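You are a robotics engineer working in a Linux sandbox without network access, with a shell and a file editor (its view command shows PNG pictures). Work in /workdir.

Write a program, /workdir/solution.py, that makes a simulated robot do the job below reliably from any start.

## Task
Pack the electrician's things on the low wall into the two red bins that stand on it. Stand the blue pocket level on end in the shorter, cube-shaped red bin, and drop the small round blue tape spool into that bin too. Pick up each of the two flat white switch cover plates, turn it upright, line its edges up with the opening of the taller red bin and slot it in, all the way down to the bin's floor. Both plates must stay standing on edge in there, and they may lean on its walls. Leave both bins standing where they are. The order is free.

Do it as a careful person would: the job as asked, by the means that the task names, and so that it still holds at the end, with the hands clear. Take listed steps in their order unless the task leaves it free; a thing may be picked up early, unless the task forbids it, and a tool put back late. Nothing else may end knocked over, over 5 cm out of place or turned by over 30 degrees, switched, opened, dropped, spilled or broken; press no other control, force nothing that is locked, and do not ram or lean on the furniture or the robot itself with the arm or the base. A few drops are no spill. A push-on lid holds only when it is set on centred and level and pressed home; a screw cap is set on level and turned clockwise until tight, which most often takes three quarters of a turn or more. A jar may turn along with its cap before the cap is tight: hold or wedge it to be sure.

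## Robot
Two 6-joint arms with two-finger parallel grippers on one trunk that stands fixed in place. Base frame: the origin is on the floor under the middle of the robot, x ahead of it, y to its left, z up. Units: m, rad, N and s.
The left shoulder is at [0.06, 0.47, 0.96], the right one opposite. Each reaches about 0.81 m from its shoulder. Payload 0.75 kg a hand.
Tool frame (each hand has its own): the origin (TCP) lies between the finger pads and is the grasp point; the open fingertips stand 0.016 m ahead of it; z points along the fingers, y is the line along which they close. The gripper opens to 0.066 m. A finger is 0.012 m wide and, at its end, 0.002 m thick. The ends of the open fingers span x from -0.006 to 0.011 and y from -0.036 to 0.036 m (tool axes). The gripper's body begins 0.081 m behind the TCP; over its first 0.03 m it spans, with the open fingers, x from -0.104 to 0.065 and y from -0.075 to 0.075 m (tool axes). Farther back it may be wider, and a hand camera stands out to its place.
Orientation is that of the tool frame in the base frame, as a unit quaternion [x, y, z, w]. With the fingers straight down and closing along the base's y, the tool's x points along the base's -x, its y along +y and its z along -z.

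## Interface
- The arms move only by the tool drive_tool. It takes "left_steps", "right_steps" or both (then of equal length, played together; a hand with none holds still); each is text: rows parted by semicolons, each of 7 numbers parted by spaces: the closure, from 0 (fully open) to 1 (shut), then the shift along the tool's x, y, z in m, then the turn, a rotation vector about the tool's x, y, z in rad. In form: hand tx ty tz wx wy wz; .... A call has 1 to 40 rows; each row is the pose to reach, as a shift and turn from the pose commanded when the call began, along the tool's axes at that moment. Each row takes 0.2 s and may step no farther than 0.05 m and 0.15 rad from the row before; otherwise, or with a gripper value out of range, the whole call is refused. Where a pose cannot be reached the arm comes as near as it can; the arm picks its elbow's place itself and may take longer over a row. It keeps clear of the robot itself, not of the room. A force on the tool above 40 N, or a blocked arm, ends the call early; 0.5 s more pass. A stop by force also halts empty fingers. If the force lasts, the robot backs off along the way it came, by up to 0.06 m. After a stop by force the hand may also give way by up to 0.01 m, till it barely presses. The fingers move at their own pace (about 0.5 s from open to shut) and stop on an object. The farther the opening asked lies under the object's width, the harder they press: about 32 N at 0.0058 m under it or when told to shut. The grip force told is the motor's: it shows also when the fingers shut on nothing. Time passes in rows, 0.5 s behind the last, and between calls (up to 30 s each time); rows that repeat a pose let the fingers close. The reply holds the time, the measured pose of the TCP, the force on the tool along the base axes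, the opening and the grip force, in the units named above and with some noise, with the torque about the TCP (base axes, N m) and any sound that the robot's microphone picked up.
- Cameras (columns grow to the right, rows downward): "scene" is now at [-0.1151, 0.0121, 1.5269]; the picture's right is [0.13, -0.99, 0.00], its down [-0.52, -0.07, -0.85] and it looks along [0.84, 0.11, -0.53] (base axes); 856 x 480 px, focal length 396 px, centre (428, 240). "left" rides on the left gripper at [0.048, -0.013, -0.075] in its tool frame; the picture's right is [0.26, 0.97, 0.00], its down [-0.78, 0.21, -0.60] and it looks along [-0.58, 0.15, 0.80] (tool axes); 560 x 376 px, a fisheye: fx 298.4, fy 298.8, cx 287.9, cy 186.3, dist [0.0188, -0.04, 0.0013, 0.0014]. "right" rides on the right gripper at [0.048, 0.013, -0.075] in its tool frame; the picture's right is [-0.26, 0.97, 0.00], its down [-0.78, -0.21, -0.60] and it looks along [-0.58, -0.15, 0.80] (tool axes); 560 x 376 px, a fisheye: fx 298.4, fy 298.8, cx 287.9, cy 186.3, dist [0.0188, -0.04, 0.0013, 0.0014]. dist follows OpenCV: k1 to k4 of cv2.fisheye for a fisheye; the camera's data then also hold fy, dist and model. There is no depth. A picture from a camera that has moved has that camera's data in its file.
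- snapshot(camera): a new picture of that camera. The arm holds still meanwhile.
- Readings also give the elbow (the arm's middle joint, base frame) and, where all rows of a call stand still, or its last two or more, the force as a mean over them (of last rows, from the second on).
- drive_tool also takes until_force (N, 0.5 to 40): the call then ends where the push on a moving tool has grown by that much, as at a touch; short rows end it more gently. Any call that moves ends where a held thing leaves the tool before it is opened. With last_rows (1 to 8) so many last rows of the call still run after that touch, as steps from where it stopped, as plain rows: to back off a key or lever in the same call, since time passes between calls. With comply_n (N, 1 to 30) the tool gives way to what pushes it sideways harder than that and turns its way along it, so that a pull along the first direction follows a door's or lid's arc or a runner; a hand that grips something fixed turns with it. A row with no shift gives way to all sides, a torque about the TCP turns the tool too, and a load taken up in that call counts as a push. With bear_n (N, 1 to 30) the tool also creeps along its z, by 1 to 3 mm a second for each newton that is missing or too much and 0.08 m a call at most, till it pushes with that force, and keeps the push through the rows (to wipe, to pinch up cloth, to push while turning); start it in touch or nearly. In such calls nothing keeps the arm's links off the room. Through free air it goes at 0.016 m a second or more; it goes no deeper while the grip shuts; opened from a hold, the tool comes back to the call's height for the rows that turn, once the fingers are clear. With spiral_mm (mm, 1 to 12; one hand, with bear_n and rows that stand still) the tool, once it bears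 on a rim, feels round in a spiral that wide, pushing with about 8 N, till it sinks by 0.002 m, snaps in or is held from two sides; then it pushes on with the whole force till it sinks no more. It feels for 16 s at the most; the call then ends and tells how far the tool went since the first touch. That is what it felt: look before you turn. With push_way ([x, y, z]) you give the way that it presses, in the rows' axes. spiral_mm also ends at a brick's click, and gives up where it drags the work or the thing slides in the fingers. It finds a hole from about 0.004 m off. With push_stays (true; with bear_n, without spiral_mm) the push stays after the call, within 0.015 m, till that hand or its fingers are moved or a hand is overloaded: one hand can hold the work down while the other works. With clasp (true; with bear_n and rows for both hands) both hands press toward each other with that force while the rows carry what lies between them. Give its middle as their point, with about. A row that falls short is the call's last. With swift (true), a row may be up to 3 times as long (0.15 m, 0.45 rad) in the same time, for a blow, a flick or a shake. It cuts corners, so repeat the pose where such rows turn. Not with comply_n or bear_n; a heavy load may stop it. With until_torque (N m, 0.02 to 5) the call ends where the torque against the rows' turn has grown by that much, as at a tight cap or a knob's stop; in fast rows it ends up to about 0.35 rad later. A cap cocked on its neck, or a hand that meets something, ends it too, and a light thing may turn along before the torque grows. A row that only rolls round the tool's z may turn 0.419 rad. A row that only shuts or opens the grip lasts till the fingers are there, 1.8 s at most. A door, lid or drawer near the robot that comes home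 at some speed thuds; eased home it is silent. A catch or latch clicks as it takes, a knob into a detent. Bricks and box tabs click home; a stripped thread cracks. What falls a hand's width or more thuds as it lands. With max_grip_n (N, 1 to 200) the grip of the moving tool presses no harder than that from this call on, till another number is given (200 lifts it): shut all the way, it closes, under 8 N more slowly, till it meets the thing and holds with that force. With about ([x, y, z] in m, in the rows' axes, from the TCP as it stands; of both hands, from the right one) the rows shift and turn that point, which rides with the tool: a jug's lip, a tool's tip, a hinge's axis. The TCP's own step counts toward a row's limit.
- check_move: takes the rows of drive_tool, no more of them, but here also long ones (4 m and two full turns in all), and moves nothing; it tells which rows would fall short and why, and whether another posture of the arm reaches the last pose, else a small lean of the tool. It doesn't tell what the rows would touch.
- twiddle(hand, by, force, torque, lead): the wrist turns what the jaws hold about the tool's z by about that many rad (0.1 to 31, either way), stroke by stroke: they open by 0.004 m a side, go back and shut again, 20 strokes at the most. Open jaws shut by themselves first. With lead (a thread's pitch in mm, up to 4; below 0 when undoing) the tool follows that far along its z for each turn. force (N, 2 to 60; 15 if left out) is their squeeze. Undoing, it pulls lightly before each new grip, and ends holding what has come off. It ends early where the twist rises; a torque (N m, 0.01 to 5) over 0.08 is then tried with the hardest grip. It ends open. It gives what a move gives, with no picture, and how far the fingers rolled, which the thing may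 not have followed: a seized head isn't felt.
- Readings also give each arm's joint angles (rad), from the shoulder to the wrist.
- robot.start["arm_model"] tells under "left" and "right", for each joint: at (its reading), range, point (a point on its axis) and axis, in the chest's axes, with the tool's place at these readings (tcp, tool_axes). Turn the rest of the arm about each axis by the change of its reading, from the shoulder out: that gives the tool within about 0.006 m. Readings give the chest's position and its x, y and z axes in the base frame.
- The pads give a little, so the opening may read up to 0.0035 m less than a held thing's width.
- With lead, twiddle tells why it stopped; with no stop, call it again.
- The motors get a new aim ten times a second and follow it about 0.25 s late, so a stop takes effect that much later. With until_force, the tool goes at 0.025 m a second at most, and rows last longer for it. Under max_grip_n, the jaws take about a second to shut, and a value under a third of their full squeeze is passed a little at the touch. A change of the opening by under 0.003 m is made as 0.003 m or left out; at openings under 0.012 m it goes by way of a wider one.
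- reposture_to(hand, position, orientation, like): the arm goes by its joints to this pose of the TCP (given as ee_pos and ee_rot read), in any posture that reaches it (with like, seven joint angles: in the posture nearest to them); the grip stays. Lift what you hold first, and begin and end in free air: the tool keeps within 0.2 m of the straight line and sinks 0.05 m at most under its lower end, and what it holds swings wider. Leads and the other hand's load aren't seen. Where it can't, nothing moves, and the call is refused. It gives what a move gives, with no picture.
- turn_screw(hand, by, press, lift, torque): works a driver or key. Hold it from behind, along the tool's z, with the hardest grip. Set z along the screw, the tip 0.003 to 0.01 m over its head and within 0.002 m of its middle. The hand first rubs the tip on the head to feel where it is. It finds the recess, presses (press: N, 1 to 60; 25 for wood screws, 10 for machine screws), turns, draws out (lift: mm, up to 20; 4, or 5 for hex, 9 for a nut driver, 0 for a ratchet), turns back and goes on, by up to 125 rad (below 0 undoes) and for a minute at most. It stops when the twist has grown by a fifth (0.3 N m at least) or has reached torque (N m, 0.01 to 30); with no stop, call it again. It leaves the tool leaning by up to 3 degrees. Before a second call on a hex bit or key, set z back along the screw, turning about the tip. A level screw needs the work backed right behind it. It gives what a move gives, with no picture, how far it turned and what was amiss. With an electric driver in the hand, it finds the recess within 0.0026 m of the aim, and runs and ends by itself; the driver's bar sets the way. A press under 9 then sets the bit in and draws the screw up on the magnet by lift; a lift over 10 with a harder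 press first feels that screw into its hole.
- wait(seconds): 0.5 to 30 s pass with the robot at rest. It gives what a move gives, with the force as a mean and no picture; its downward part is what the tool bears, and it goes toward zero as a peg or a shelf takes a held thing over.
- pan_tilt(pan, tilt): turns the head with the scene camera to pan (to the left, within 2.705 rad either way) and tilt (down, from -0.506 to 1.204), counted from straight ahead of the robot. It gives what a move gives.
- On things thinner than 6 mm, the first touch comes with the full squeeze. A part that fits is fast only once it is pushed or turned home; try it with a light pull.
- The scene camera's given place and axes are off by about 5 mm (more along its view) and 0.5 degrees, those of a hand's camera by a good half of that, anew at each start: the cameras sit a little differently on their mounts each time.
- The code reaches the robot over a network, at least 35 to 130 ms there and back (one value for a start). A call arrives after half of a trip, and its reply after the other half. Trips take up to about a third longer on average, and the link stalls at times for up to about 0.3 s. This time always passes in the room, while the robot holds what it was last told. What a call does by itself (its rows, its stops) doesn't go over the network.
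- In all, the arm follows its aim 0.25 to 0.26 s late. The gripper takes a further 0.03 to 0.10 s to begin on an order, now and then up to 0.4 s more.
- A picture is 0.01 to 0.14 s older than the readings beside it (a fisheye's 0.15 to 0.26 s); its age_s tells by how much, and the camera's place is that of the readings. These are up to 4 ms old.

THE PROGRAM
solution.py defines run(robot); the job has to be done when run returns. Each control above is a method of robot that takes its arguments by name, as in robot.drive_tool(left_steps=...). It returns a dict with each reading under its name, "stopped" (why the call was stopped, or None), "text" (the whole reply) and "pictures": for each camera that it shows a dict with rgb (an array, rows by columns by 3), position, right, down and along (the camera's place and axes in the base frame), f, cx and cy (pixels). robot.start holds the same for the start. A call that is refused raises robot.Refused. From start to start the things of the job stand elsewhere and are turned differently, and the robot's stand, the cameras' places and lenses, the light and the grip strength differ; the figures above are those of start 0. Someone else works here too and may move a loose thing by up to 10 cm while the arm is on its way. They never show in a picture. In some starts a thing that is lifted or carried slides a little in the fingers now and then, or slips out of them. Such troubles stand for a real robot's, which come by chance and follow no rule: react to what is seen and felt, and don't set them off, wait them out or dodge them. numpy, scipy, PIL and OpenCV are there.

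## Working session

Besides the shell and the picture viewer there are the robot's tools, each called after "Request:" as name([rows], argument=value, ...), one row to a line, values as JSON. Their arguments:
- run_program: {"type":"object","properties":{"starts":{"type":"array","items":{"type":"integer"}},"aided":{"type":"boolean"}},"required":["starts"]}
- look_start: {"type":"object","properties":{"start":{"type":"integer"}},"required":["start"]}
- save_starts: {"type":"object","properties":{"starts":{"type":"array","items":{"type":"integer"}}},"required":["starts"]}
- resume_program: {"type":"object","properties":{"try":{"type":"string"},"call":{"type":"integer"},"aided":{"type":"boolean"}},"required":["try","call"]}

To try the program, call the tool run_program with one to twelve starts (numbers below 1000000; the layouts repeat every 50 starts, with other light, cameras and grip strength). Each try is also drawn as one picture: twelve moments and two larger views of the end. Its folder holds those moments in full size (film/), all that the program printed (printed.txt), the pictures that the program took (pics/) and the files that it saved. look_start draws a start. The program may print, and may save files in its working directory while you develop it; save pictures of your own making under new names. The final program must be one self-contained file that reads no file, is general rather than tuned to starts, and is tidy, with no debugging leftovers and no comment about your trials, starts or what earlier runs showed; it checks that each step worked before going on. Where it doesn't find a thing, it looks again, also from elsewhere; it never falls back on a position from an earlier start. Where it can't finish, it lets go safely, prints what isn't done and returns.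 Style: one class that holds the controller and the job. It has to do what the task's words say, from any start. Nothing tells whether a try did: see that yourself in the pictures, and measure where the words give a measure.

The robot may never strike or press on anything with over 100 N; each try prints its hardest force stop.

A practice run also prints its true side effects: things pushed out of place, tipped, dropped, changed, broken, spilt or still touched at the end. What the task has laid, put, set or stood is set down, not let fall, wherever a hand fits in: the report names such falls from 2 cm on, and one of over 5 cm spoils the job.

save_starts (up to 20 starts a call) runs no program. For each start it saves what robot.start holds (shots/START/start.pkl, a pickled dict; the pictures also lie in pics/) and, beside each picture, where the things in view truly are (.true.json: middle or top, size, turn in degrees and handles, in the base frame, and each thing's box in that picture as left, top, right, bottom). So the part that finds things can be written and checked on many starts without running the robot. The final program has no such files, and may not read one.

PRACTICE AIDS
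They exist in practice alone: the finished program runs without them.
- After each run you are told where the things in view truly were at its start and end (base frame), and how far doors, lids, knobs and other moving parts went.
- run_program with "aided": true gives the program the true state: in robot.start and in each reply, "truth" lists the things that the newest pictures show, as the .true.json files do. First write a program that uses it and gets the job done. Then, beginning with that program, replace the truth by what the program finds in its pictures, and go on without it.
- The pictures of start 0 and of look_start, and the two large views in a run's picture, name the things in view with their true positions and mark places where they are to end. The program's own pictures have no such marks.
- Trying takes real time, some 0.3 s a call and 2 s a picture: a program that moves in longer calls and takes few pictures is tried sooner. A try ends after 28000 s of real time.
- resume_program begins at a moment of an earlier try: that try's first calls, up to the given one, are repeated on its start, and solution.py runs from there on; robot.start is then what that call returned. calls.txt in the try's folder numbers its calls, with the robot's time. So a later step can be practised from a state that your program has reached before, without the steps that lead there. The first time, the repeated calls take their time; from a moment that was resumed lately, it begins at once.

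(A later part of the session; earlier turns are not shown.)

View /tmp/a.png

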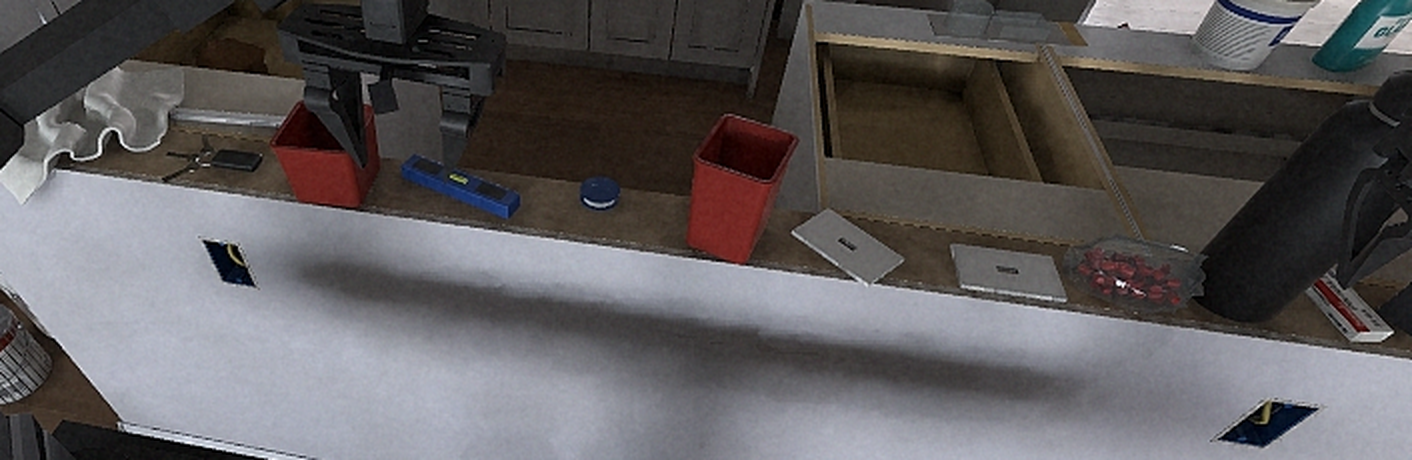

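```bash
mkdir -p /workdir/dev && cd /workdir/dev && cat > lib.py <<'EOF'
import math, pickle, time
import numpy as np
import cv2
from scipy.spatial.transform import Rotation as Rot

def Rx(a): c,s=math.cos(a),math.sin(a); return np.array([[1,0,0],[0,c,-s],[0,s,c]])
def Ry(a): c,s=math.cos(a),math.sin(a); return np.array([[c,0,s],[0,1,0],[-s,0,c]])
def Rz(a): c,s=math.cos(a),math.sin(a); return np.array([[c,-s,0],[s,c,0],[0,0,1]])
def rv(R): return Rot.from_matrix(R).as_rotvec()
def vr(w): return Rot.from_rotvec(w).as_matrix()
L1,OFF,L2,L3=math.hypot(.3,.06),math.atan2(.06,.3),.3,.2
SH={'left':np.array([.06,.47,.96]),'right':np.array([.06,-.47,.96])}
SG={'left':-1,'right':1}
LO=np.array([-3.054,-1.815,0.035,-3.054,-1.832,-3.054]); HI=np.array([3.054,1.221,3.106,3.054,2.199,3.054])
def fk(h,q):
    s=SG[h]; A=Rz(s*q[0])
    e=SH[h]+A@Ry(q[1]+OFF)@[0,0,L1]
    B=A@Ry(q[1]+q[2]); w=e+B@[0,0,L2]
    R=B@Rz(s*q[3])@Ry(q[4])@Rz(s*q[5])
    return w+R[:,2]*L3,R
def wrap(a): return (a+math.pi)%(2*math.pi)-math.pi
def ik(h,p,R):
    s=SG[h]; w=np.asarray(p)-R[:,2]*L3-SH[h]
    d=np.linalg.norm(w)
    if d>L1+L2-1e-4: return []
    az=math.atan2(w[1],w[0]); r=math.hypot(w[0],w[1])
    bend=math.acos(max(-1,min(1,(d*d-L1*L1-L2*L2)/(2*L1*L2))))
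    up=math.atan2(r,w[2])-math.atan2(L2*math.sin(bend),L1+L2*math.cos(bend))
    M=(Rz(az)@Ry(up+bend)).T@R
    out=[]
    for sg in (1,-1):
        b=sg*math.acos(max(-1,min(1,M[2,2])))
        a=math.atan2(sg*M[1,2],sg*M[0,2]); c=math.atan2(sg*M[2,1],-sg*M[2,0])
        q=np.array([s*az,up-OFF,bend+OFF,s*a,b,s*c])
        if np.all(q>=LO) and np.all(q<=HI): out.append(q)
    return out
def tool(az,tilt,roll=0.0):
    "fingers tilted from straight down toward azimuth az; roll about the fingers"
    return Rz(az)@Ry(math.pi-tilt)@Rz(roll)
def q6(j): return np.array([j[0],j[1],j[3],j[4],j[5],j[6]])
def q7(q): return [float(v) for v in (q[0],q[1],0,q[2],q[3],q[4],q[5])]

class Bot:
    def __init__(s,robot):
        s.r=robot; s.last=robot.start; s.log=[('start',{},robot.start)]; s.grip={'left':0.,'right':0.}
        s.cmd={h:s.pose(h) for h in SH}
    def call(s,name,**kw):
        try: rep=getattr(s.r,name)(**kw)
        except s.r.Refused as e:
            print('REFUSED',name,str(e)[:400]); return None
        if 'left_ee_pos' in rep: s.last=rep
        s.log.append((name,kw,rep,dict(s.cmd)))
        return rep
    def save(s): pickle.dump(s.log,open('log.pkl','wb'))
    def pose(s,h): return np.array(s.last[h+'_ee_pos']),Rot.from_quat(s.last[h+'_ee_rot']).as_matrix()
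    def q(s,h): return q6(s.last[h+'_joint angles'])
    def repost(s,h,p,R,like=None):
        sol=ik(h,p,R)
        if not sol: print('no ik',h,p); return None
        ref=s.q(h) if like is None else like
        q=min(sol,key=lambda q:np.abs(q-ref).sum())
        rep=s.call('reposture_to',hand=h,position=[float(v) for v in p],orientation=[float(v) for v in Rot.from_matrix(R).as_quat()],like=q7(q))
        if rep: s.cmd[h]=(np.array(p),R); s.log[-1][3][h]=s.cmd[h]
        return rep
    def rows(s,h,poses,grip=None):
        p0,R0=s.cmd[h]; g=s.grip[h] if grip is None else grip
        return '; '.join(' '.join('%.5f'%v for v in [g,*(R0.T@(p-p0)),*rv(R0.T@R)]) for p,R in poses)
    def line(s,h,p,R=None,step=.03,astep=.12,grip=None,hold=0,**kw):
        p0,R0=s.cmd[h]; R=R0 if R is None else R; p=np.asarray(p,float)
        w=rv(R0.T@R); n=max(1,math.ceil(max(np.linalg.norm(p-p0)/step,np.linalg.norm(w)/astep)))
        poses=[(p0+(p-p0)*k/n,R0@vr(w*k/n)) for k in range(1,n+1)]+[(p,R)]*hold
        if grip is not None: s.grip[h]=grip
        rep=s.call('drive_tool',**{h+'_steps':s.rows(h,poses)},**kw)
        if rep: s.cmd[h]=(p,R); s.log[-1][3][h]=s.cmd[h]
        return rep
    def show(s,h,tag=''):
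        p,R=s.pose(h); pc,Rc=s.cmd[h]; l=s.last
        print(tag,h,'t',l['time_s'],'p',p,'err mm',np.round((p-pc)*1e3,1),'deg',np.round(np.degrees(rv(R@Rc.T)),1),'F',l[h+'_contact_force'],'gap',l[h+'_finger_gap'],l[h+'_gripper_force'],'q',np.round(s.q(h),2),l['stopped'])
    def snap(s,c): return s.call('snapshot',camera=c)
EOF
cat > e1.py <<'EOF'
def run(robot):
    b=Bot(robot); D=math.radians
    for h in SH:
        p,R=fk(h,b.q(h)); print(h,p-b.pose(h)[0],rv(R.T@b.pose(h)[1]))
    r=b.call('pan_tilt',pan=0.0,tilt=1.15); print(r['text'], list(r['pictures']))
    b.snap('scene')
    r=b.repost('right',[.30,-.55,1.15],tool(0,0)); print(r['text'],list(r['pictures'])); b.show('right')
    r=b.repost('left',[.30,.55,1.15],tool(0,0)); b.show('left')
    r=b.call('pan_tilt',pan=0.0,tilt=.75)
    r=b.snap('scene'); print(r['text'])
    r=b.line('right',[.35,-.45,1.15],hold=2); print(r['text'],list(r['pictures'])); b.show('right')
    # horizontal, in front of the wall
    r=b.repost('right',[.45,-.40,1.05],tool(0,D(90),D(90))); b.show('right')
    if r:
        r=b.call('check_move',right_steps=b.rows('right',[(np.array([.45,-.40,z]),tool(0,D(90),D(90))) for z in (1.0,.95,.9,.875,.85,.82)])); print(r['text'])
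        b.line('right',[.45,-.40,.90],hold=2); b.show('right')
        b.snap('right'); b.snap('scene')
        b.line('right',[.45,-.40,1.05],hold=2); b.show('right')
    # show the gripper to the cameras
    b.repost('right',[.35,-.03,1.2],tool(D(90),D(90),0)); b.show('right')
    b.snap('scene')
    b.repost('left',[.35,.12,1.25],tool(D(-90),D(60),0)); b.show('left')
    b.snap('left'); b.snap('scene')
    b.repost('left',[.30,.45,1.15],tool(0,0))
    for roll in (0,90,-90):
        b.repost('right',[.2,.03,1.25],tool(D(90),D(90),D(roll))); b.show('right')
        b.snap('scene')
    b.line('right',b.cmd['right'][0],grip=1,hold=3); b.show('right'); b.snap('scene'); b.snap('right')
    b.save()
EOF
cat lib.py e1.py > ../solution.py
```

```text
(no output)
```

Request:
run_program(starts=[0], aided=true)

```text
start 0: the program ran to its end; ended at 33 s after 28 calls; force stops 0; side effects: none; picture: runs/004_start0/film.png
truly, at the start (base frame, m): pocket level middle [0.59, 0.247, 0.883], turned 66.0 degrees; thread tape spool middle [0.554, -0.022, 0.878], turned -22.0 degrees; switch cover plate middle [0.565, -0.328, 0.875], turned 14.0 degrees; switch cover plate middle [0.56, -0.447, 0.875], turned -90.0 degrees; tall parts bin middle [0.572, -0.14, 0.939], turned 105.0 degrees; shed door key middle [0.531, 0.619, 0.873], turned to -0.0 degrees (shut -22.0, open 22.0); side door key middle [0.57, 0.639, 0.873], turned to 0.0 degrees (shut -22.0, open 22.0); key bunch middle [0.57, 0.557, 0.879], turned -90.0 degrees
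truly, at the end (base frame, m): pocket level middle [0.59, 0.247, 0.883], turned 66.0 degrees; thread tape spool middle [0.554, -0.022, 0.878], turned -22.0 degrees; switch cover plate middle [0.565, -0.328, 0.875], turned 14.0 degrees; tall parts bin top [0.572, -0.14, 0.876], turned 105.0 degrees; switch cover plate middle [0.56, -0.447, 0.875], turned -90.0 degrees; parts bin middle [0.57, 0.42, 0.919], turned -90.0 degrees; key bunch middle [0.57, 0.557, 0.879], turned -90.0 degrees; shed door key middle [0.531, 0.619, 0.873], turned to -0.0 degrees (shut -22.0, open 22.0); side door key middle [0.57, 0.639, 0.873], turned to 0.0 degrees (shut -22.0, open 22.0); front door key middle [0.609, 0.619, 0.873], turned to 0.0 degrees (shut -22.0, open 22.0)
truly, parts that move: shed door key turns from -22 (shut) to 22 (open) degrees: -0 at the start, -0 to -0 on the way, -0 at the end; side door key turns from -22 (shut) to 22 (open) degrees: 0 at the start, 0 to 0 on the way, 0 at the end; front door key turns from -22 (shut) to 22 (open) degrees: 0 at the start, 0 to 0 on the way, 0 at the end
_contact_force: [8.1, 3.8, 6.1]
left_mean force: [7.51, 3.68, 5.91]
left_wrist_torque: [-0.03, 0.31, -0.03]
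left_finger_gap: 0.066
left_gripper_force: 0.0
left_joint angles: [-0.325, -0.288, 0.0, 1.592, 0.0, 1.864, -0.328]
left_elbow: [0.0331, 0.461, 1.2651]
right_ee_pos: [0.3475, -0.4501, 1.1463]
right_ee_rot: [0.001, 1.0, 0.0, -0.007]
right_contact_force: [-12.2, -2.3, -8.8]
right_mean force: [-11.09, -1.33, -8.83]
right_wrist_torque: [-0.01, 0.36, 0.06]
right_finger_gap: 0.066
right_gripper_force: 0.0
right_joint angles: [0.068, -0.19, 0.0, 1.491, 0.0, 1.855, 0.068]
right_elbow: [0.0618, -0.47, 1.266]
right joints allow a turn about the tool's z of: [2.967, -2.967]
chest position: [-0.0002, -0.0001, 0.9597]
chest axes: [[1.0, 0.0, 0.0], [0.0, 1.0, 0.0], [0.0, 0.0, 1.0]]
head pan, tilt: [-0.002, 0.749] []
 right t 8.5 p [ 0.3475 -0.4501  1.1463] err mm [-2.5 -0.1 -3.7] deg [ 0.   0.8 -0.1] F [-12.2, -2.3, -8.8] gap 0.066 0.0 q [ 0.07 -0.19  1.49  0.    1.86  0.07] None
 right t 12.3 p [ 0.4528 -0.3995  1.0398] err mm [  2.8   0.5 -10.2] deg [-0.5  1.5  0.1] F [12.5, 3.9, -3.1] gap 0.066 0.2 q [ 0.35 -0.19  2.59  0.47 -0.86  1.25] None
every row is in reach
 right t 14.6 p [ 0.4469 -0.4013  0.8961] err mm [-3.1 -1.3 -3.9] deg [-0.2  0.8 -0.1] F [-4.7, -3.0, 10.7] gap 0.066 0.0 q [ 0.35  0.48  2.64  0.35 -1.53  1.56] None
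 right t 17.0 p [ 0.4492 -0.4     1.0348] err mm [ -0.8   0.  -15.2] deg [-0.4  1.9  0.2] F [0.0, 1.4, -12.6] gap 0.066 0.0 q [ 0.35 -0.19  2.6   0.46 -0.87  1.26] None
 right t 19.9 p [ 0.3512 -0.0304  1.1917] err mm [ 1.2 -0.4 -8.3] deg [-0.9  0.6 -0.3] F [-11.5, -10.0, -5.5] gap 0.066 0.1 q [ 0.69  0.08  1.69 -1.43 -0.89  1.34] None
 left t 21.9 p [0.3512 0.1229 1.2417] err mm [ 1.2  2.9 -8.3] deg [1.3 1.  0.3] F [-9.8, 7.8, -9.4] gap 0.066 0.0 q [ 0.54 -0.02  1.31  0.87  1.3  -1.01] None
 right t 25.2 p [0.2054 0.0379 1.2322] err mm [  5.4   7.9 -17.8] deg [-1.8  0.5  0.2] F [6.4, 13.6, 3.4] gap 0.066 0.1 q [ 1.13 -0.06  1.71 -1.47 -0.45  1.45] None
 right t 27.2 p [0.2043 0.0383 1.232 ] err mm [  4.3   8.3 -18. ] deg [-1.8  0.2  0. ] F [4.1, 10.9, 1.4] gap 0.066 0.0 q [ 1.13 -0.06  1.71 -1.47 -0.44  3.02] None
 right t 30.4 p [0.2045 0.0377 1.2314] err mm [  4.5   7.7 -18.6] deg [-2.1  0.6 -0.1] F [6.5, 12.0, 3.5] gap 0.066 0.0 q [ 1.13 -0.06  1.71 -1.48 -0.44 -0.11] None
 right t 32.3 p [0.2041 0.0377 1.2319] err mm [  4.1   7.7 -18.1] deg [-1.9  0.7 -0.1] F [5.6, 10.0, 2.1] gap 0.0 24.4 q [ 1.13 -0.06  1.71 -1.47 -0.44 -0.11] None
```

```bash
cd /workdir/runs/004_start0; ls . pics film; head -c 2500 printed.txt; cat calls.txt | cut -c1-150
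```

```text
.:
calls.txt
film
film.png
log.pkl
pics
printed.txt
solution.py

film:
00_0s.png
01_2s.png
02_7s.png
03_12s.png
04_15s.png
05_20s.png
06_20s.png
07_22s.png
08_25s.png
09_30s.png
10_32s.png
11_33s.png

pics:
000_left.json
000_left.png
000_right.json
000_right.png
000_scene.json
000_scene.png
002_scene.json
002_scene.png
007_scene.json
007_scene.png
013_right.json
013_right.png
014_scene.json
014_scene.png
018_scene.json
018_scene.png
020_left.json
020_left.png
021_scene.json
021_scene.png
024_scene.json
024_scene.png
026_scene.json
026_scene.png
028_scene.json
028_scene.png
030_scene.json
030_scene.png
031_right.json
031_right.png
left [ 4.83330169e-04  4.71608756e-04 -7.46130001e-06] [ 0.00199667  0.00124364 -0.00141946]
right [ 0.00054303  0.00057804 -0.00033019] [ 1.27384949e-04  2.84553308e-04 -1.03845340e-06]
time_s: 1.5
left_ee_pos: [0.2497, 0.6601, 1.1474]
left_ee_rot: [-0.001, 1.0, -0.01, -0.011]
left_contact_force: [0.0, 0.8, -1.4]
left_wrist_torque: [0.13, -0.25, -0.06]
left_finger_gap: 0.066
left_gripper_force: 0.1
left_joint angles: [-0.785, -0.243, 0.0, 1.538, -0.002, 1.874, -0.785]
left_elbow: [0.05, 0.46, 1.2661]
right_ee_pos: [0.2698, -0.1058, 1.1531]
right_ee_rot: [-0.001, 1.0, -0.005, -0.004]
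right_contact_force: [-4.6, -8.5, -7.9]
right_wrist_torque: [0.25, -0.27, -0.02]
right_finger_gap: 0.066
right_gripper_force: 0.1
right_joint angles: [1.047, 0.321, 0.0, 0.813, 0.002, 2.019, 1.045]
right_elbow: [0.1359, -0.339, 1.226]
chest position: [-0.0002, -0.0001, 0.9597]
chest axes: [[1.0, 0.0, 0.0], [0.0, 1.0, 0.0], [0.0, 0.0, 1.0]]
head pan, tilt: [-0.002, 1.152] []
time_s: 3.9
left_ee_pos: [0.2497, 0.66, 1.1474]
left_ee_rot: [-0.001, 1.0, -0.01, -0.011]
left_contact_force: [0.9, 1.1, -1.2]
left_wrist_torque: [0.11, -0.21, -0.03]
left_finger_gap: 0.066
left_gripper_force: 0.1
left_joint angles: [-0.785, -0.243, 0.0, 1.538, -0.002, 1.876, -0.785]
left_elbow: [0.05, 0.46, 1.2661]
right_ee_pos: [0.3041, -0.5504, 1.1446]
right_ee_rot: [0.001, 1.0, 0.003, -0.01]
right_contact_force: [11.4, -2.4, 9.5]
right_wrist_torque: [0.1, 0.38, -0.09]
right_finger_gap: 0.066
right_gripper_force: 0.1
right_joint angles: [-0.318, -0.286, 0.0, 1.588, 0.0, 1.862, -0.316]
right_elbow: [0.0339, -0.461, 1.265]
chest position: [-0.0002, -0.0001, 0.9597]
chest axes: [[1.0, -0.0001, 0.0], [0.0001, 1.0, 0.0], [0.0, 0.0, 1.0]]
head pan, tilt: [-0.002, 1.152] []
 right t 3.9 p [ 0.3041 -0.5504  1.1446] err mm [ 4.1 -0.4 -5.4] deg [ 0.3  1.1 -0.1] F [11.4, -2.4, 9.5] gap 0.066 0.1 q [-0.32 -0.29  1.59  0.    1.86 -0.32] None
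 left t 5.2 p [0.3028 0.5527 1.1443] err mm [ 2.8  2.7 -5.7] deg [-0.5  1.4 -0. ] F [10.2, 4.2, 9.4] gap 0.066 0.0 q [-0.33 -0.29  1.59  0.    1.86 -0.33] None
taken
time_s: 8.5
left_ee_pos: [0.3026, 0.552, 1.144]
left_ee_rot: [0.001, 1.0, -0.004, -0.011]
left_contact_force: [8.1, 3.8, 6.1]
left_mean force: [7.51, 3.68, 5.91]
left_wrist_torque: [-0.03, 0.31, -0.03]
left_finger_gap: 0.066
left_gripper_force: 0.0
left_joint angles: [-0.325, -0.288, 0.0, 1.592, 0.0, 1.864, -0.328]
left_elbow: [0.0331, 0.461, 1.2651]
right_ee_pos: [0.3475, -0.4501, 1.1463]
right_ee_rot: [0.001, 1.0, 1 1.5 s pan_tilt
2 1.6 s snapshot
3 3.9 s reposture_to
4 5.2 s reposture_to
5 6.6 s pan_tilt
6 6.7 s snapshot
7 8.5 s drive_tool
8 12.3 s reposture_to
9 12.4 s check_move
10 14.6 s drive_tool
11 14.7 s snapshot
12 14.8 s snapshot
13 17.0 s drive_tool
14 19.9 s reposture_to
15 20.0 s snapshot
16 21.9 s reposture_to
17 22.0 s snapshot
18 22.1 s snapshot
19 23.9 s reposture_to
20 25.2 s reposture_to
21 25.3 s snapshot
22 27.2 s reposture_to
23 27.3 s snapshot
24 30.4 s reposture_to
25 30.5 s snapshot
26 32.3 s drive_tool
27 32.4 s snapshot
28 32.5 s snapshot
```

View /workdir/runs/004_start0/film.png

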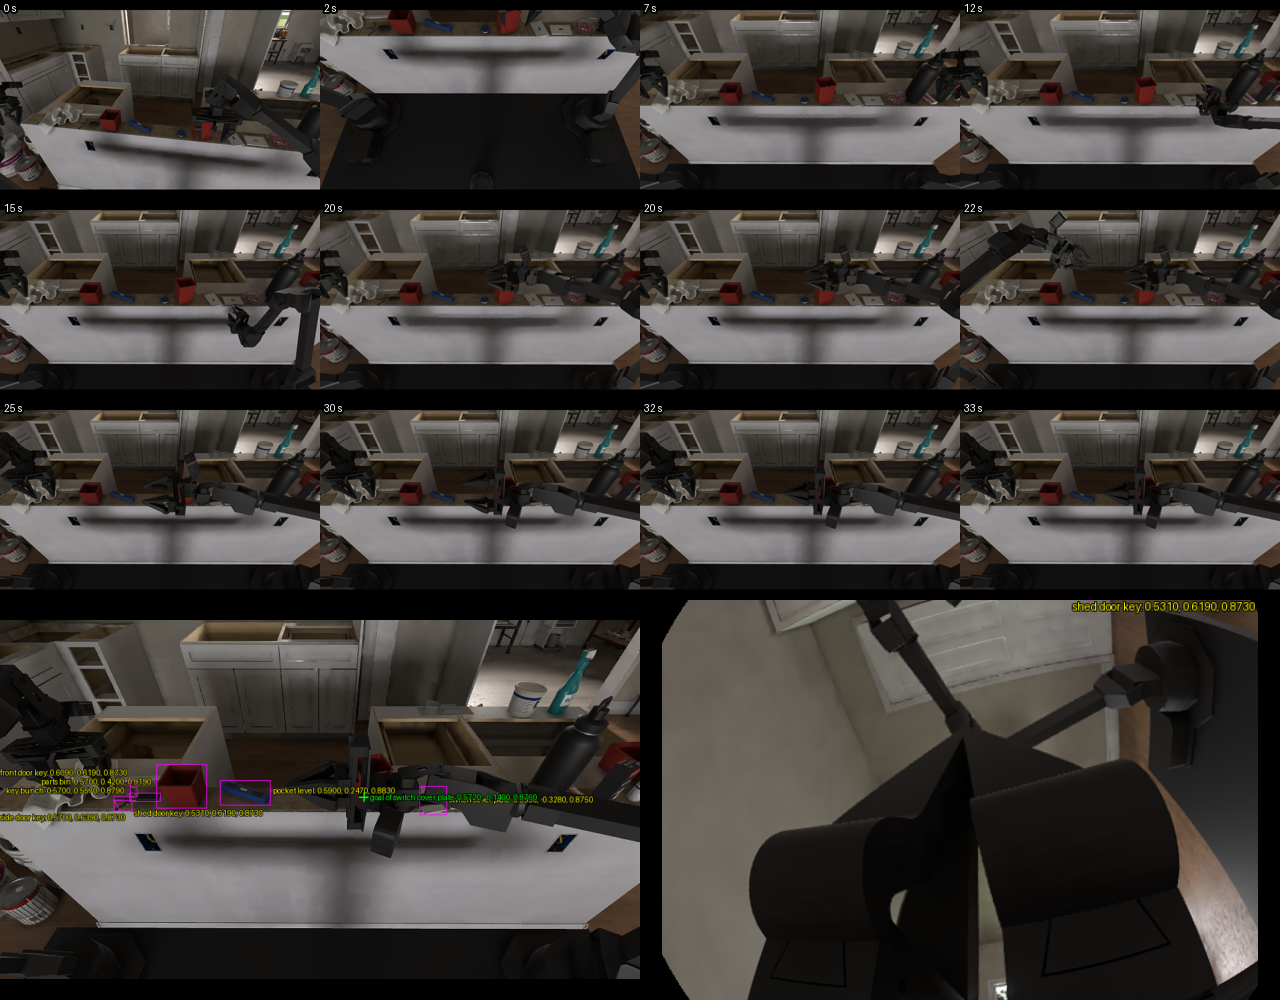

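```bash
cd /workdir/runs/004_start0/pics; python3 -c "
from PIL import Image
import numpy as np
def g(f,box,s):
    im=Image.open(f).convert('RGB').crop(box); im=im.resize((im.width*s,im.height*s),Image.LANCZOS)
    return Image.fromarray((255*(np.array(im)/255.)**.5).astype('uint8'))
W=Image.new('RGB',(1400,1100))
W.paste(g('024_scene.png',(370,110,600,310),3),(0,0))
W.paste(g('030_scene.png',(370,140,600,340),3),(700,0))
W.paste(g('020_left.png',(0,0,560,376),1),(0,620))
W.paste(g('013_right.png',(0,0,560,376),1),(700,620))
W.save('/tmp/a.png')
"
```

```text
(no output)
```

View /tmp/a.png

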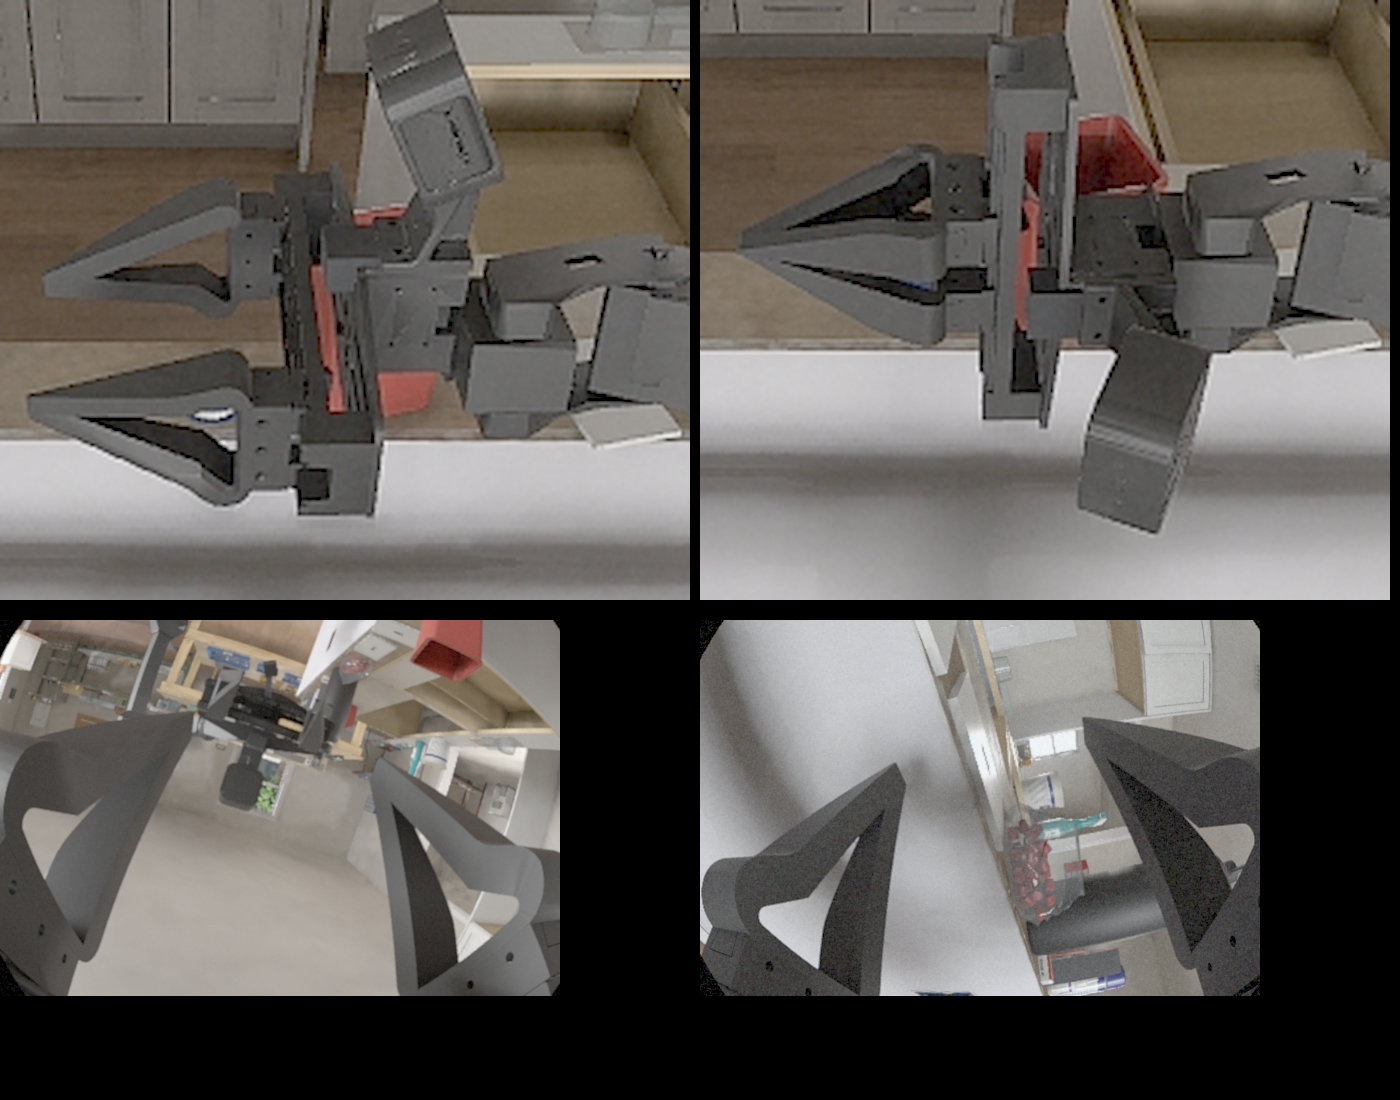

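```bash
cd /workdir/dev && cat > e2.py <<'EOF'
def run(robot):
    b=Bot(robot); D=math.radians
    b.repost('right',[.28,-.55,1.15],tool(0,0)); b.repost('left',[.28,.55,1.15],tool(0,0))
    b.call('pan_tilt',pan=0.0,tilt=.75); b.snap('scene')
    def go(h,p,R):
        if b.repost(h,p,R): b.call('wait',seconds=.5); b.show(h); b.snap(h)
    for p,az,t,r in [((.50,-.30,1.06),0,0,0),((.52,-.36,1.0),0,0,0),((.48,-.2,1.10),30,20,0),((.50,-.17,1.12),30,35,0),((.53,-.16,1.10),30,50,0),
                     ((.45,-.33,1.08),30,30,90),((.45,-.33,1.08),30,30,-90),((.5,-.18,1.10),30,55,170),((.42,-.3,1.06),0,70,90),((.40,-.33,.95),0,90,90),((.43,-.36,.89),0,90,90),((.40,-.33,1.06),0,90,90),((.28,-.55,1.15),0,0,0)]:
        go('right',p,tool(D(az),D(t),D(r)))
    for p,az,t,r in [((.50,.40,1.08),0,0,0),((.50,.30,1.05),0,0,0),((.52,.25,.98),-25,10,0),((.5,.12,1.0),-40,35,0),((.5,.05,.98),-40,45,0),((.5,.40,1.08),0,45,0),((.5,.40,1.08),0,45,170),
                     ((.55,.30,1.05),-70,35,0),((.45,.0,1.1),-45,50,0),((.28,.55,1.15),0,0,0)]:
        go('left',p,tool(D(az),D(t),D(r)))
    b.save()
EOF
cat lib.py e2.py > ../solution.py
```

```text
(no output)
```

Request:
run_program(starts=[0,3], aided=true)

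```text
start 0: the program ran to its end; ended at 75 s after 73 calls; force stops 0; side effects: none; picture: runs/005_start0/film.png
truly, at the start (base frame, m): pocket level middle [0.59, 0.247, 0.883], turned 66.0 degrees; thread tape spool middle [0.554, -0.022, 0.878], turned -22.0 degrees; switch cover plate middle [0.565, -0.328, 0.875], turned 14.0 degrees; switch cover plate middle [0.56, -0.447, 0.875], turned -90.0 degrees; tall parts bin middle [0.572, -0.14, 0.939], turned 105.0 degrees; shed door key middle [0.531, 0.619, 0.873], turned to -0.0 degrees (shut -22.0, open 22.0); side door key middle [0.57, 0.639, 0.873], turned to 0.0 degrees (shut -22.0, open 22.0); key bunch middle [0.57, 0.557, 0.879], turned -90.0 degrees
truly, at the end (base frame, m): pocket level middle [0.59, 0.247, 0.883], turned 66.0 degrees; thread tape spool middle [0.554, -0.022, 0.878], turned -22.0 degrees; switch cover plate middle [0.565, -0.328, 0.875], turned 14.0 degrees; switch cover plate middle [0.56, -0.447, 0.875], turned -90.0 degrees; bottle cap middle [0.575, -0.69, 1.162], turned -90.0 degrees; steel water bottle middle [0.575, -0.69, 0.997], turned -90.0 degrees; shed door key middle [0.531, 0.619, 0.873], turned to -0.0 degrees (shut -22.0, open 22.0); sealed wire nut pack middle [0.564, -0.576, 0.906], turned -100.0 degrees; key bunch middle [0.57, 0.557, 0.879], turned -90.0 degrees; parts bin middle [0.57, 0.42, 0.919], turned -90.0 degrees; side door key middle [0.57, 0.639, 0.873], turned to 0.0 degrees (shut -22.0, open 22.0); front door key middle [0.609, 0.619, 0.873], turned to 0.0 degrees (shut -22.0, open 22.0)
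truly, parts that move: shed door key turns from -22 (shut) to 22 (open) degrees: -0 at the start, -0 to -0 on the way, -0 at the end; side door key turns from -22 (shut) to 22 (open) degrees: 0 at the start, 0 to 0 on the way, 0 at the end; front door key turns from -22 (shut) to 22 (open) degrees: 0 at the start, 0 to 0 on the way, 0 at the end
.6, -6.0] gap 0.066 0.0 q [ 0.61  0.03  1.7   2.99 -0.48  0.  ] None
 right t 33.0 p [ 0.4214 -0.2984  1.0489] err mm [  1.4   1.6 -11.1] deg [-0.7  1.6  0. ] F [11.6, 6.9, -0.4] gap 0.066 0.1 q [ 0.78 -0.25  2.32  1.58 -0.71  0.32] None
 right t 35.9 p [ 0.4004 -0.3295  0.9484] err mm [ 0.4  0.5 -1.6] deg [ 0.1  0.3 -0.2] F [2.9, 3.7, 1.3] gap 0.066 0.1 q [ 0.78  0.22  2.67  0.8  -1.39  1.39] None
 right t 38.2 p [ 0.428  -0.3605  0.8868] err mm [-2.  -0.5 -3.2] deg [-0.5  0.7  0.2] F [-4.8, -0.1, 10.2] gap 0.066 0.1 q [ 0.57  0.53  2.62  0.57 -1.56  1.56] None
 right t 41.0 p [ 0.4004 -0.3313  1.0483] err mm [  0.4  -1.3 -11.7] deg [-1.   1.5 -0.2] F [1.6, 0.9, -10.8] gap 0.066 0.1 q [ 0.78 -0.24  2.6   0.97 -1.02  0.93] None
 right t 46.2 p [ 0.2835 -0.5507  1.141 ] err mm [ 3.5 -0.7 -9. ] deg [0.5 1.6 0.2] F [1.7, 0.2, -7.7] gap 0.066 0.1 q [-0.35 -0.35  1.65  0.    1.87 -0.35] None
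 left t 48.9 p [0.4983 0.4011 1.0745] err mm [-1.7  1.1 -5.5] deg [ 0.2  1.3 -0.1] F [-17.2, 2.8, -7.8] gap 0.066 0.0 q [0.16 0.33 1.08 0.   1.76 0.15] None
 left t 51.1 p [0.4988 0.3022 1.0441] err mm [-1.2  2.2 -5.9] deg [0.3 1.3 0. ] F [-16.0, 7.2, -5.5] gap 0.066 0.0 q [0.36 0.42 1.04 0.   1.71 0.36] None
 left t 53.7 p [0.52   0.2513 0.9747] err mm [ 0.   1.3 -5.3] deg [0.1 0.7 0.3] F [4.7, -1.8, 4.6] gap 0.066 0.1 q [0.44 0.43 1.26 0.   1.29 0.01] None
 left t 56.3 p [0.5012 0.1214 0.9752] err mm [  1.2   1.4 -24.8] deg [1.7 2.2 0.3] F [14.5, -12.3, 0.6] gap 0.066 0.1 q [ 0.66  0.38  1.44  0.03  0.76 -0.05] None
 left t 58.6 p [0.4981 0.0536 0.9702] err mm [-1.9  3.6 -9.8] deg [1.1 1.2 0.4] F [-10.4, 11.2, 0.0] gap 0.066 0.0 q [ 0.78  0.44  1.44 -0.13  0.51  0.17] None
 left t 61.3 p [0.5033 0.3984 1.067 ] err mm [  3.3  -1.6 -13. ] deg [ 0.3  1.7 -0. ] F [12.9, -3.3, 1.5] gap 0.066 0.0 q [ 0.23 -0.13  1.88 -0.26  0.67  0.37] None
 left t 65.4 p [0.5018 0.3999 1.0657] err mm [  1.8  -0.1 -14.3] deg [0.2 1.9 0.4] F [7.3, -1.2, 0.0] gap 0.066 0.2 q [ 0.23 -0.14  1.89 -0.26  0.67 -2.59] None
 left t 68.4 p [0.5487 0.3004 1.042 ] err mm [-1.3  0.4 -8. ] deg [ 0.6  0.6 -0.3] F [-16.9, 0.6, -5.7] gap 0.066 0.0 q [ 0.14  0.34  1.28  0.55  1.27 -1.19] None
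 left t 71.6 p [0.4498 0.0021 1.0896] err mm [ -0.2   2.1 -10.4] deg [1.4 1.  0.2] F [-10.3, 13.1, -4.5] gap 0.066 0.1 q [ 0.91  0.36  1.21 -0.14  0.74  0.18] None
 left t 75.0 p [0.2849 0.5516 1.1449] err mm [ 4.9  1.6 -5.1] deg [-0.5  1.   0.1] F [10.4, 1.7, 6.0] gap 0.066 0.1 q [-0.35 -0.35  1.64  0.    1.87 -0.35] None

start 3: the program ran to its end; ended at 75 s after 73 calls; force stops 0; side effects: none; picture: runs/005_start3/film.png
truly, at the start (base frame, m): pocket level middle [0.576, 0.231, 0.883], turned 65.0 degrees; thread tape spool middle [0.541, 0.019, 0.878], turned 45.0 degrees; switch cover plate middle [0.591, -0.273, 0.875], turned -80.0 degrees; switch cover plate middle [0.56, -0.416, 0.875], turned -144.0 degrees; tall parts bin middle [0.556, -0.091, 0.939], turned 22.0 degrees; parts bin middle [0.568, 0.413, 0.919], turned 9.0 degrees
truly, at the end (base frame, m): pocket level middle [0.576, 0.231, 0.883], turned 65.0 degrees; thread tape spool middle [0.541, 0.019, 0.878], turned 45.0 degrees; switch cover plate middle [0.591, -0.273, 0.875], turned -80.0 degrees; tall parts bin top [0.556, -0.091, 0.876], turned 22.0 degrees; switch cover plate middle [0.56, -0.416, 0.875], turned -144.0 degrees; bottle cap middle [0.575, -0.691, 1.162], turned -90.0 degrees; steel water bottle middle [0.575, -0.691, 0.997], turned -90.0 degrees; shed door key middle [0.531, 0.619, 0.873], turned to -0.0 degrees (shut -22.0, open 22.0); sealed wire nut pack middle [0.564, -0.576, 0.906], turned -100.0 degrees; key bunch middle [0.57, 0.557, 0.879], turned -90.0 degrees; parts bin middle [0.568, 0.413, 0.919], turned 9.0 degrees; side door key middle [0.57, 0.639, 0.873], turned to 0.0 degrees (shut -22.0, open 22.0); front door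 key middle [0.609, 0.619, 0.873], turned to 0.0 degrees (shut -22.0, open 22.0)
truly, parts that move: shed door key turns from -22 (shut) to 22 (open) degrees: -0 at the start, -0 to -0 on the way, -0 at the end; side door key turns from -22 (shut) to 22 (open) degrees: 0 at the start, 0 to 0 on the way, 0 at the end; front door key turns from -22 (shut) to 22 (open) degrees: 0 at the start, 0 to 0 on the way, 0 at the end
 0.61  0.03  1.71  2.99 -0.47  0.  ] None
 right t 33.4 p [ 0.4224 -0.2983  1.0502] err mm [ 2.4  1.7 -9.8] deg [-0.7  1.4 -0.2] F [10.8, 7.9, -0.1] gap 0.0661 0.1 q [ 0.78 -0.25  2.32  1.58 -0.72  0.32] None
 right t 36.2 p [ 0.4011 -0.3302  0.9491] err mm [ 1.1 -0.2 -0.9] deg [ 0.2  0.4 -0.2] F [4.1, 2.1, 8.2] gap 0.0661 0.0 q [ 0.78  0.22  2.67  0.8  -1.38  1.39] None
 right t 38.5 p [ 0.4273 -0.3608  0.8874] err mm [-2.7 -0.8 -2.6] deg [-0.2  0.6  0.1] F [-7.0, -1.9, 9.5] gap 0.0661 0.1 q [ 0.58  0.52  2.62  0.57 -1.57  1.57] None
 right t 41.3 p [ 0.4003 -0.3314  1.0478] err mm [  0.3  -1.4 -12.2] deg [-1.   1.5 -0.2] F [1.6, 3.7, -10.6] gap 0.0661 0.1 q [ 0.78 -0.24  2.6   0.97 -1.03  0.93] None
 right t 46.5 p [ 0.2833 -0.5502  1.1405] err mm [ 3.3 -0.2 -9.5] deg [ 0.6  1.7 -0.1] F [2.0, 1.1, -8.5] gap 0.0661 0.0 q [-0.34 -0.35  1.66 -0.    1.87 -0.34] None
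 left t 49.2 p [0.4982 0.4015 1.0747] err mm [-1.8  1.5 -5.3] deg [ 0.2  1.  -0.2] F [-17.1, 3.6, -6.6] gap 0.0661 0.1 q [0.16 0.32 1.09 0.   1.75 0.15] None
 left t 51.4 p [0.4983 0.3023 1.0442] err mm [-1.7  2.3 -5.8] deg [ 0.6  1.1 -0.2] F [-15.8, 8.1, -4.5] gap 0.0661 0.1 q [0.36 0.42 1.04 0.   1.7  0.36] None
 left t 53.8 p [0.5198 0.2516 0.9776] err mm [-0.2  1.6 -2.4] deg [0.2 0.8 0.7] F [2.3, -0.4, 6.1] gap 0.0661 0.0 q [ 0.44  0.43  1.25 -0.    1.3   0.02] None
 left t 56.3 p [0.5014 0.1219 0.9747] err mm [  1.4   1.9 -25.3] deg [1.8 2.3 0.2] F [15.6, -12.3, 1.6] gap 0.0661 0.1 q [ 0.66  0.38  1.44  0.03  0.76 -0.05] None
 left t 58.5 p [0.4985 0.0536 0.9699] err mm [ -1.5   3.6 -10.1] deg [1.1 0.9 0.2] F [-11.3, 11.0, 0.2] gap 0.0661 0.1 q [ 0.78  0.44  1.44 -0.13  0.51  0.17] None
 left t 61.1 p [0.5028 0.3979 1.0661] err mm [  2.8  -2.1 -13.9] deg [ 0.5  1.6 -0.3] F [12.5, -4.4, 1.5] gap 0.0661 0.1 q [ 0.23 -0.13  1.88 -0.26  0.66  0.37] None
 left t 65.2 p [0.5024 0.4002 1.0654] err mm [  2.4   0.2 -14.6] deg [0.2 1.8 0.5] F [10.5, -1.8, 0.8] gap 0.0661 0.0 q [ 0.23 -0.13  1.89 -0.27  0.67 -2.58] None
 left t 68.2 p [0.5492 0.3003 1.0434] err mm [-0.8  0.3 -6.6] deg [ 0.4  0.6 -0. ] F [-10.3, -0.3, -2.1] gap 0.0661 0.0 q [ 0.14  0.34  1.28  0.55  1.27 -1.18] None
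 left t 71.1 p [0.4499 0.0022 1.0898] err mm [ -0.1   2.2 -10.2] deg [1.2 0.8 0. ] F [-9.0, 13.2, -2.6] gap 0.0661 0.2 q [ 0.91  0.35  1.21 -0.14  0.74  0.18] None
 left t 74.5 p [0.2844 0.5512 1.1451] err mm [ 4.4  1.2 -4.9] deg [-0.1  1.3  0.1] F [10.8, 2.6, 6.1] gap 0.0661 0.1 q [-0.34 -0.35  1.64 -0.    1.87 -0.34] None
```

```bash
cd /workdir; cat > dev/sheet.py <<'EOF'
import sys,glob,os
from PIL import Image, ImageDraw
def sheet(files,cols=3,scale=1.0,out='/tmp/a.png'):
    ims=[Image.open(f).convert('RGB') for f in files]
    w=int(max(i.width for i in ims)*scale); h=int(max(i.height for i in ims)*scale)
    W=Image.new('RGB',(w*cols,h*((len(ims)+cols-1)//cols)))
    for k,(i,f) in enumerate(zip(ims,files)):
        i=i.resize((int(i.width*scale),int(i.height*scale)),Image.LANCZOS); ImageDraw.Draw(i).text((3,3),os.path.basename(f),fill=(255,255,0))
        W.paste(i,(w*(k%cols),h*(k//cols)))
    W.save(out)
if __name__=='__main__':
    sheet(sys.argv[3:],int(sys.argv[1]),float(sys.argv[2]))
EOF
python3 dev/sheet.py 3 0.9 $(ls runs/005_start0/pics/*_right.png | tail -13 | head -12)
```

```text
(no output)
```

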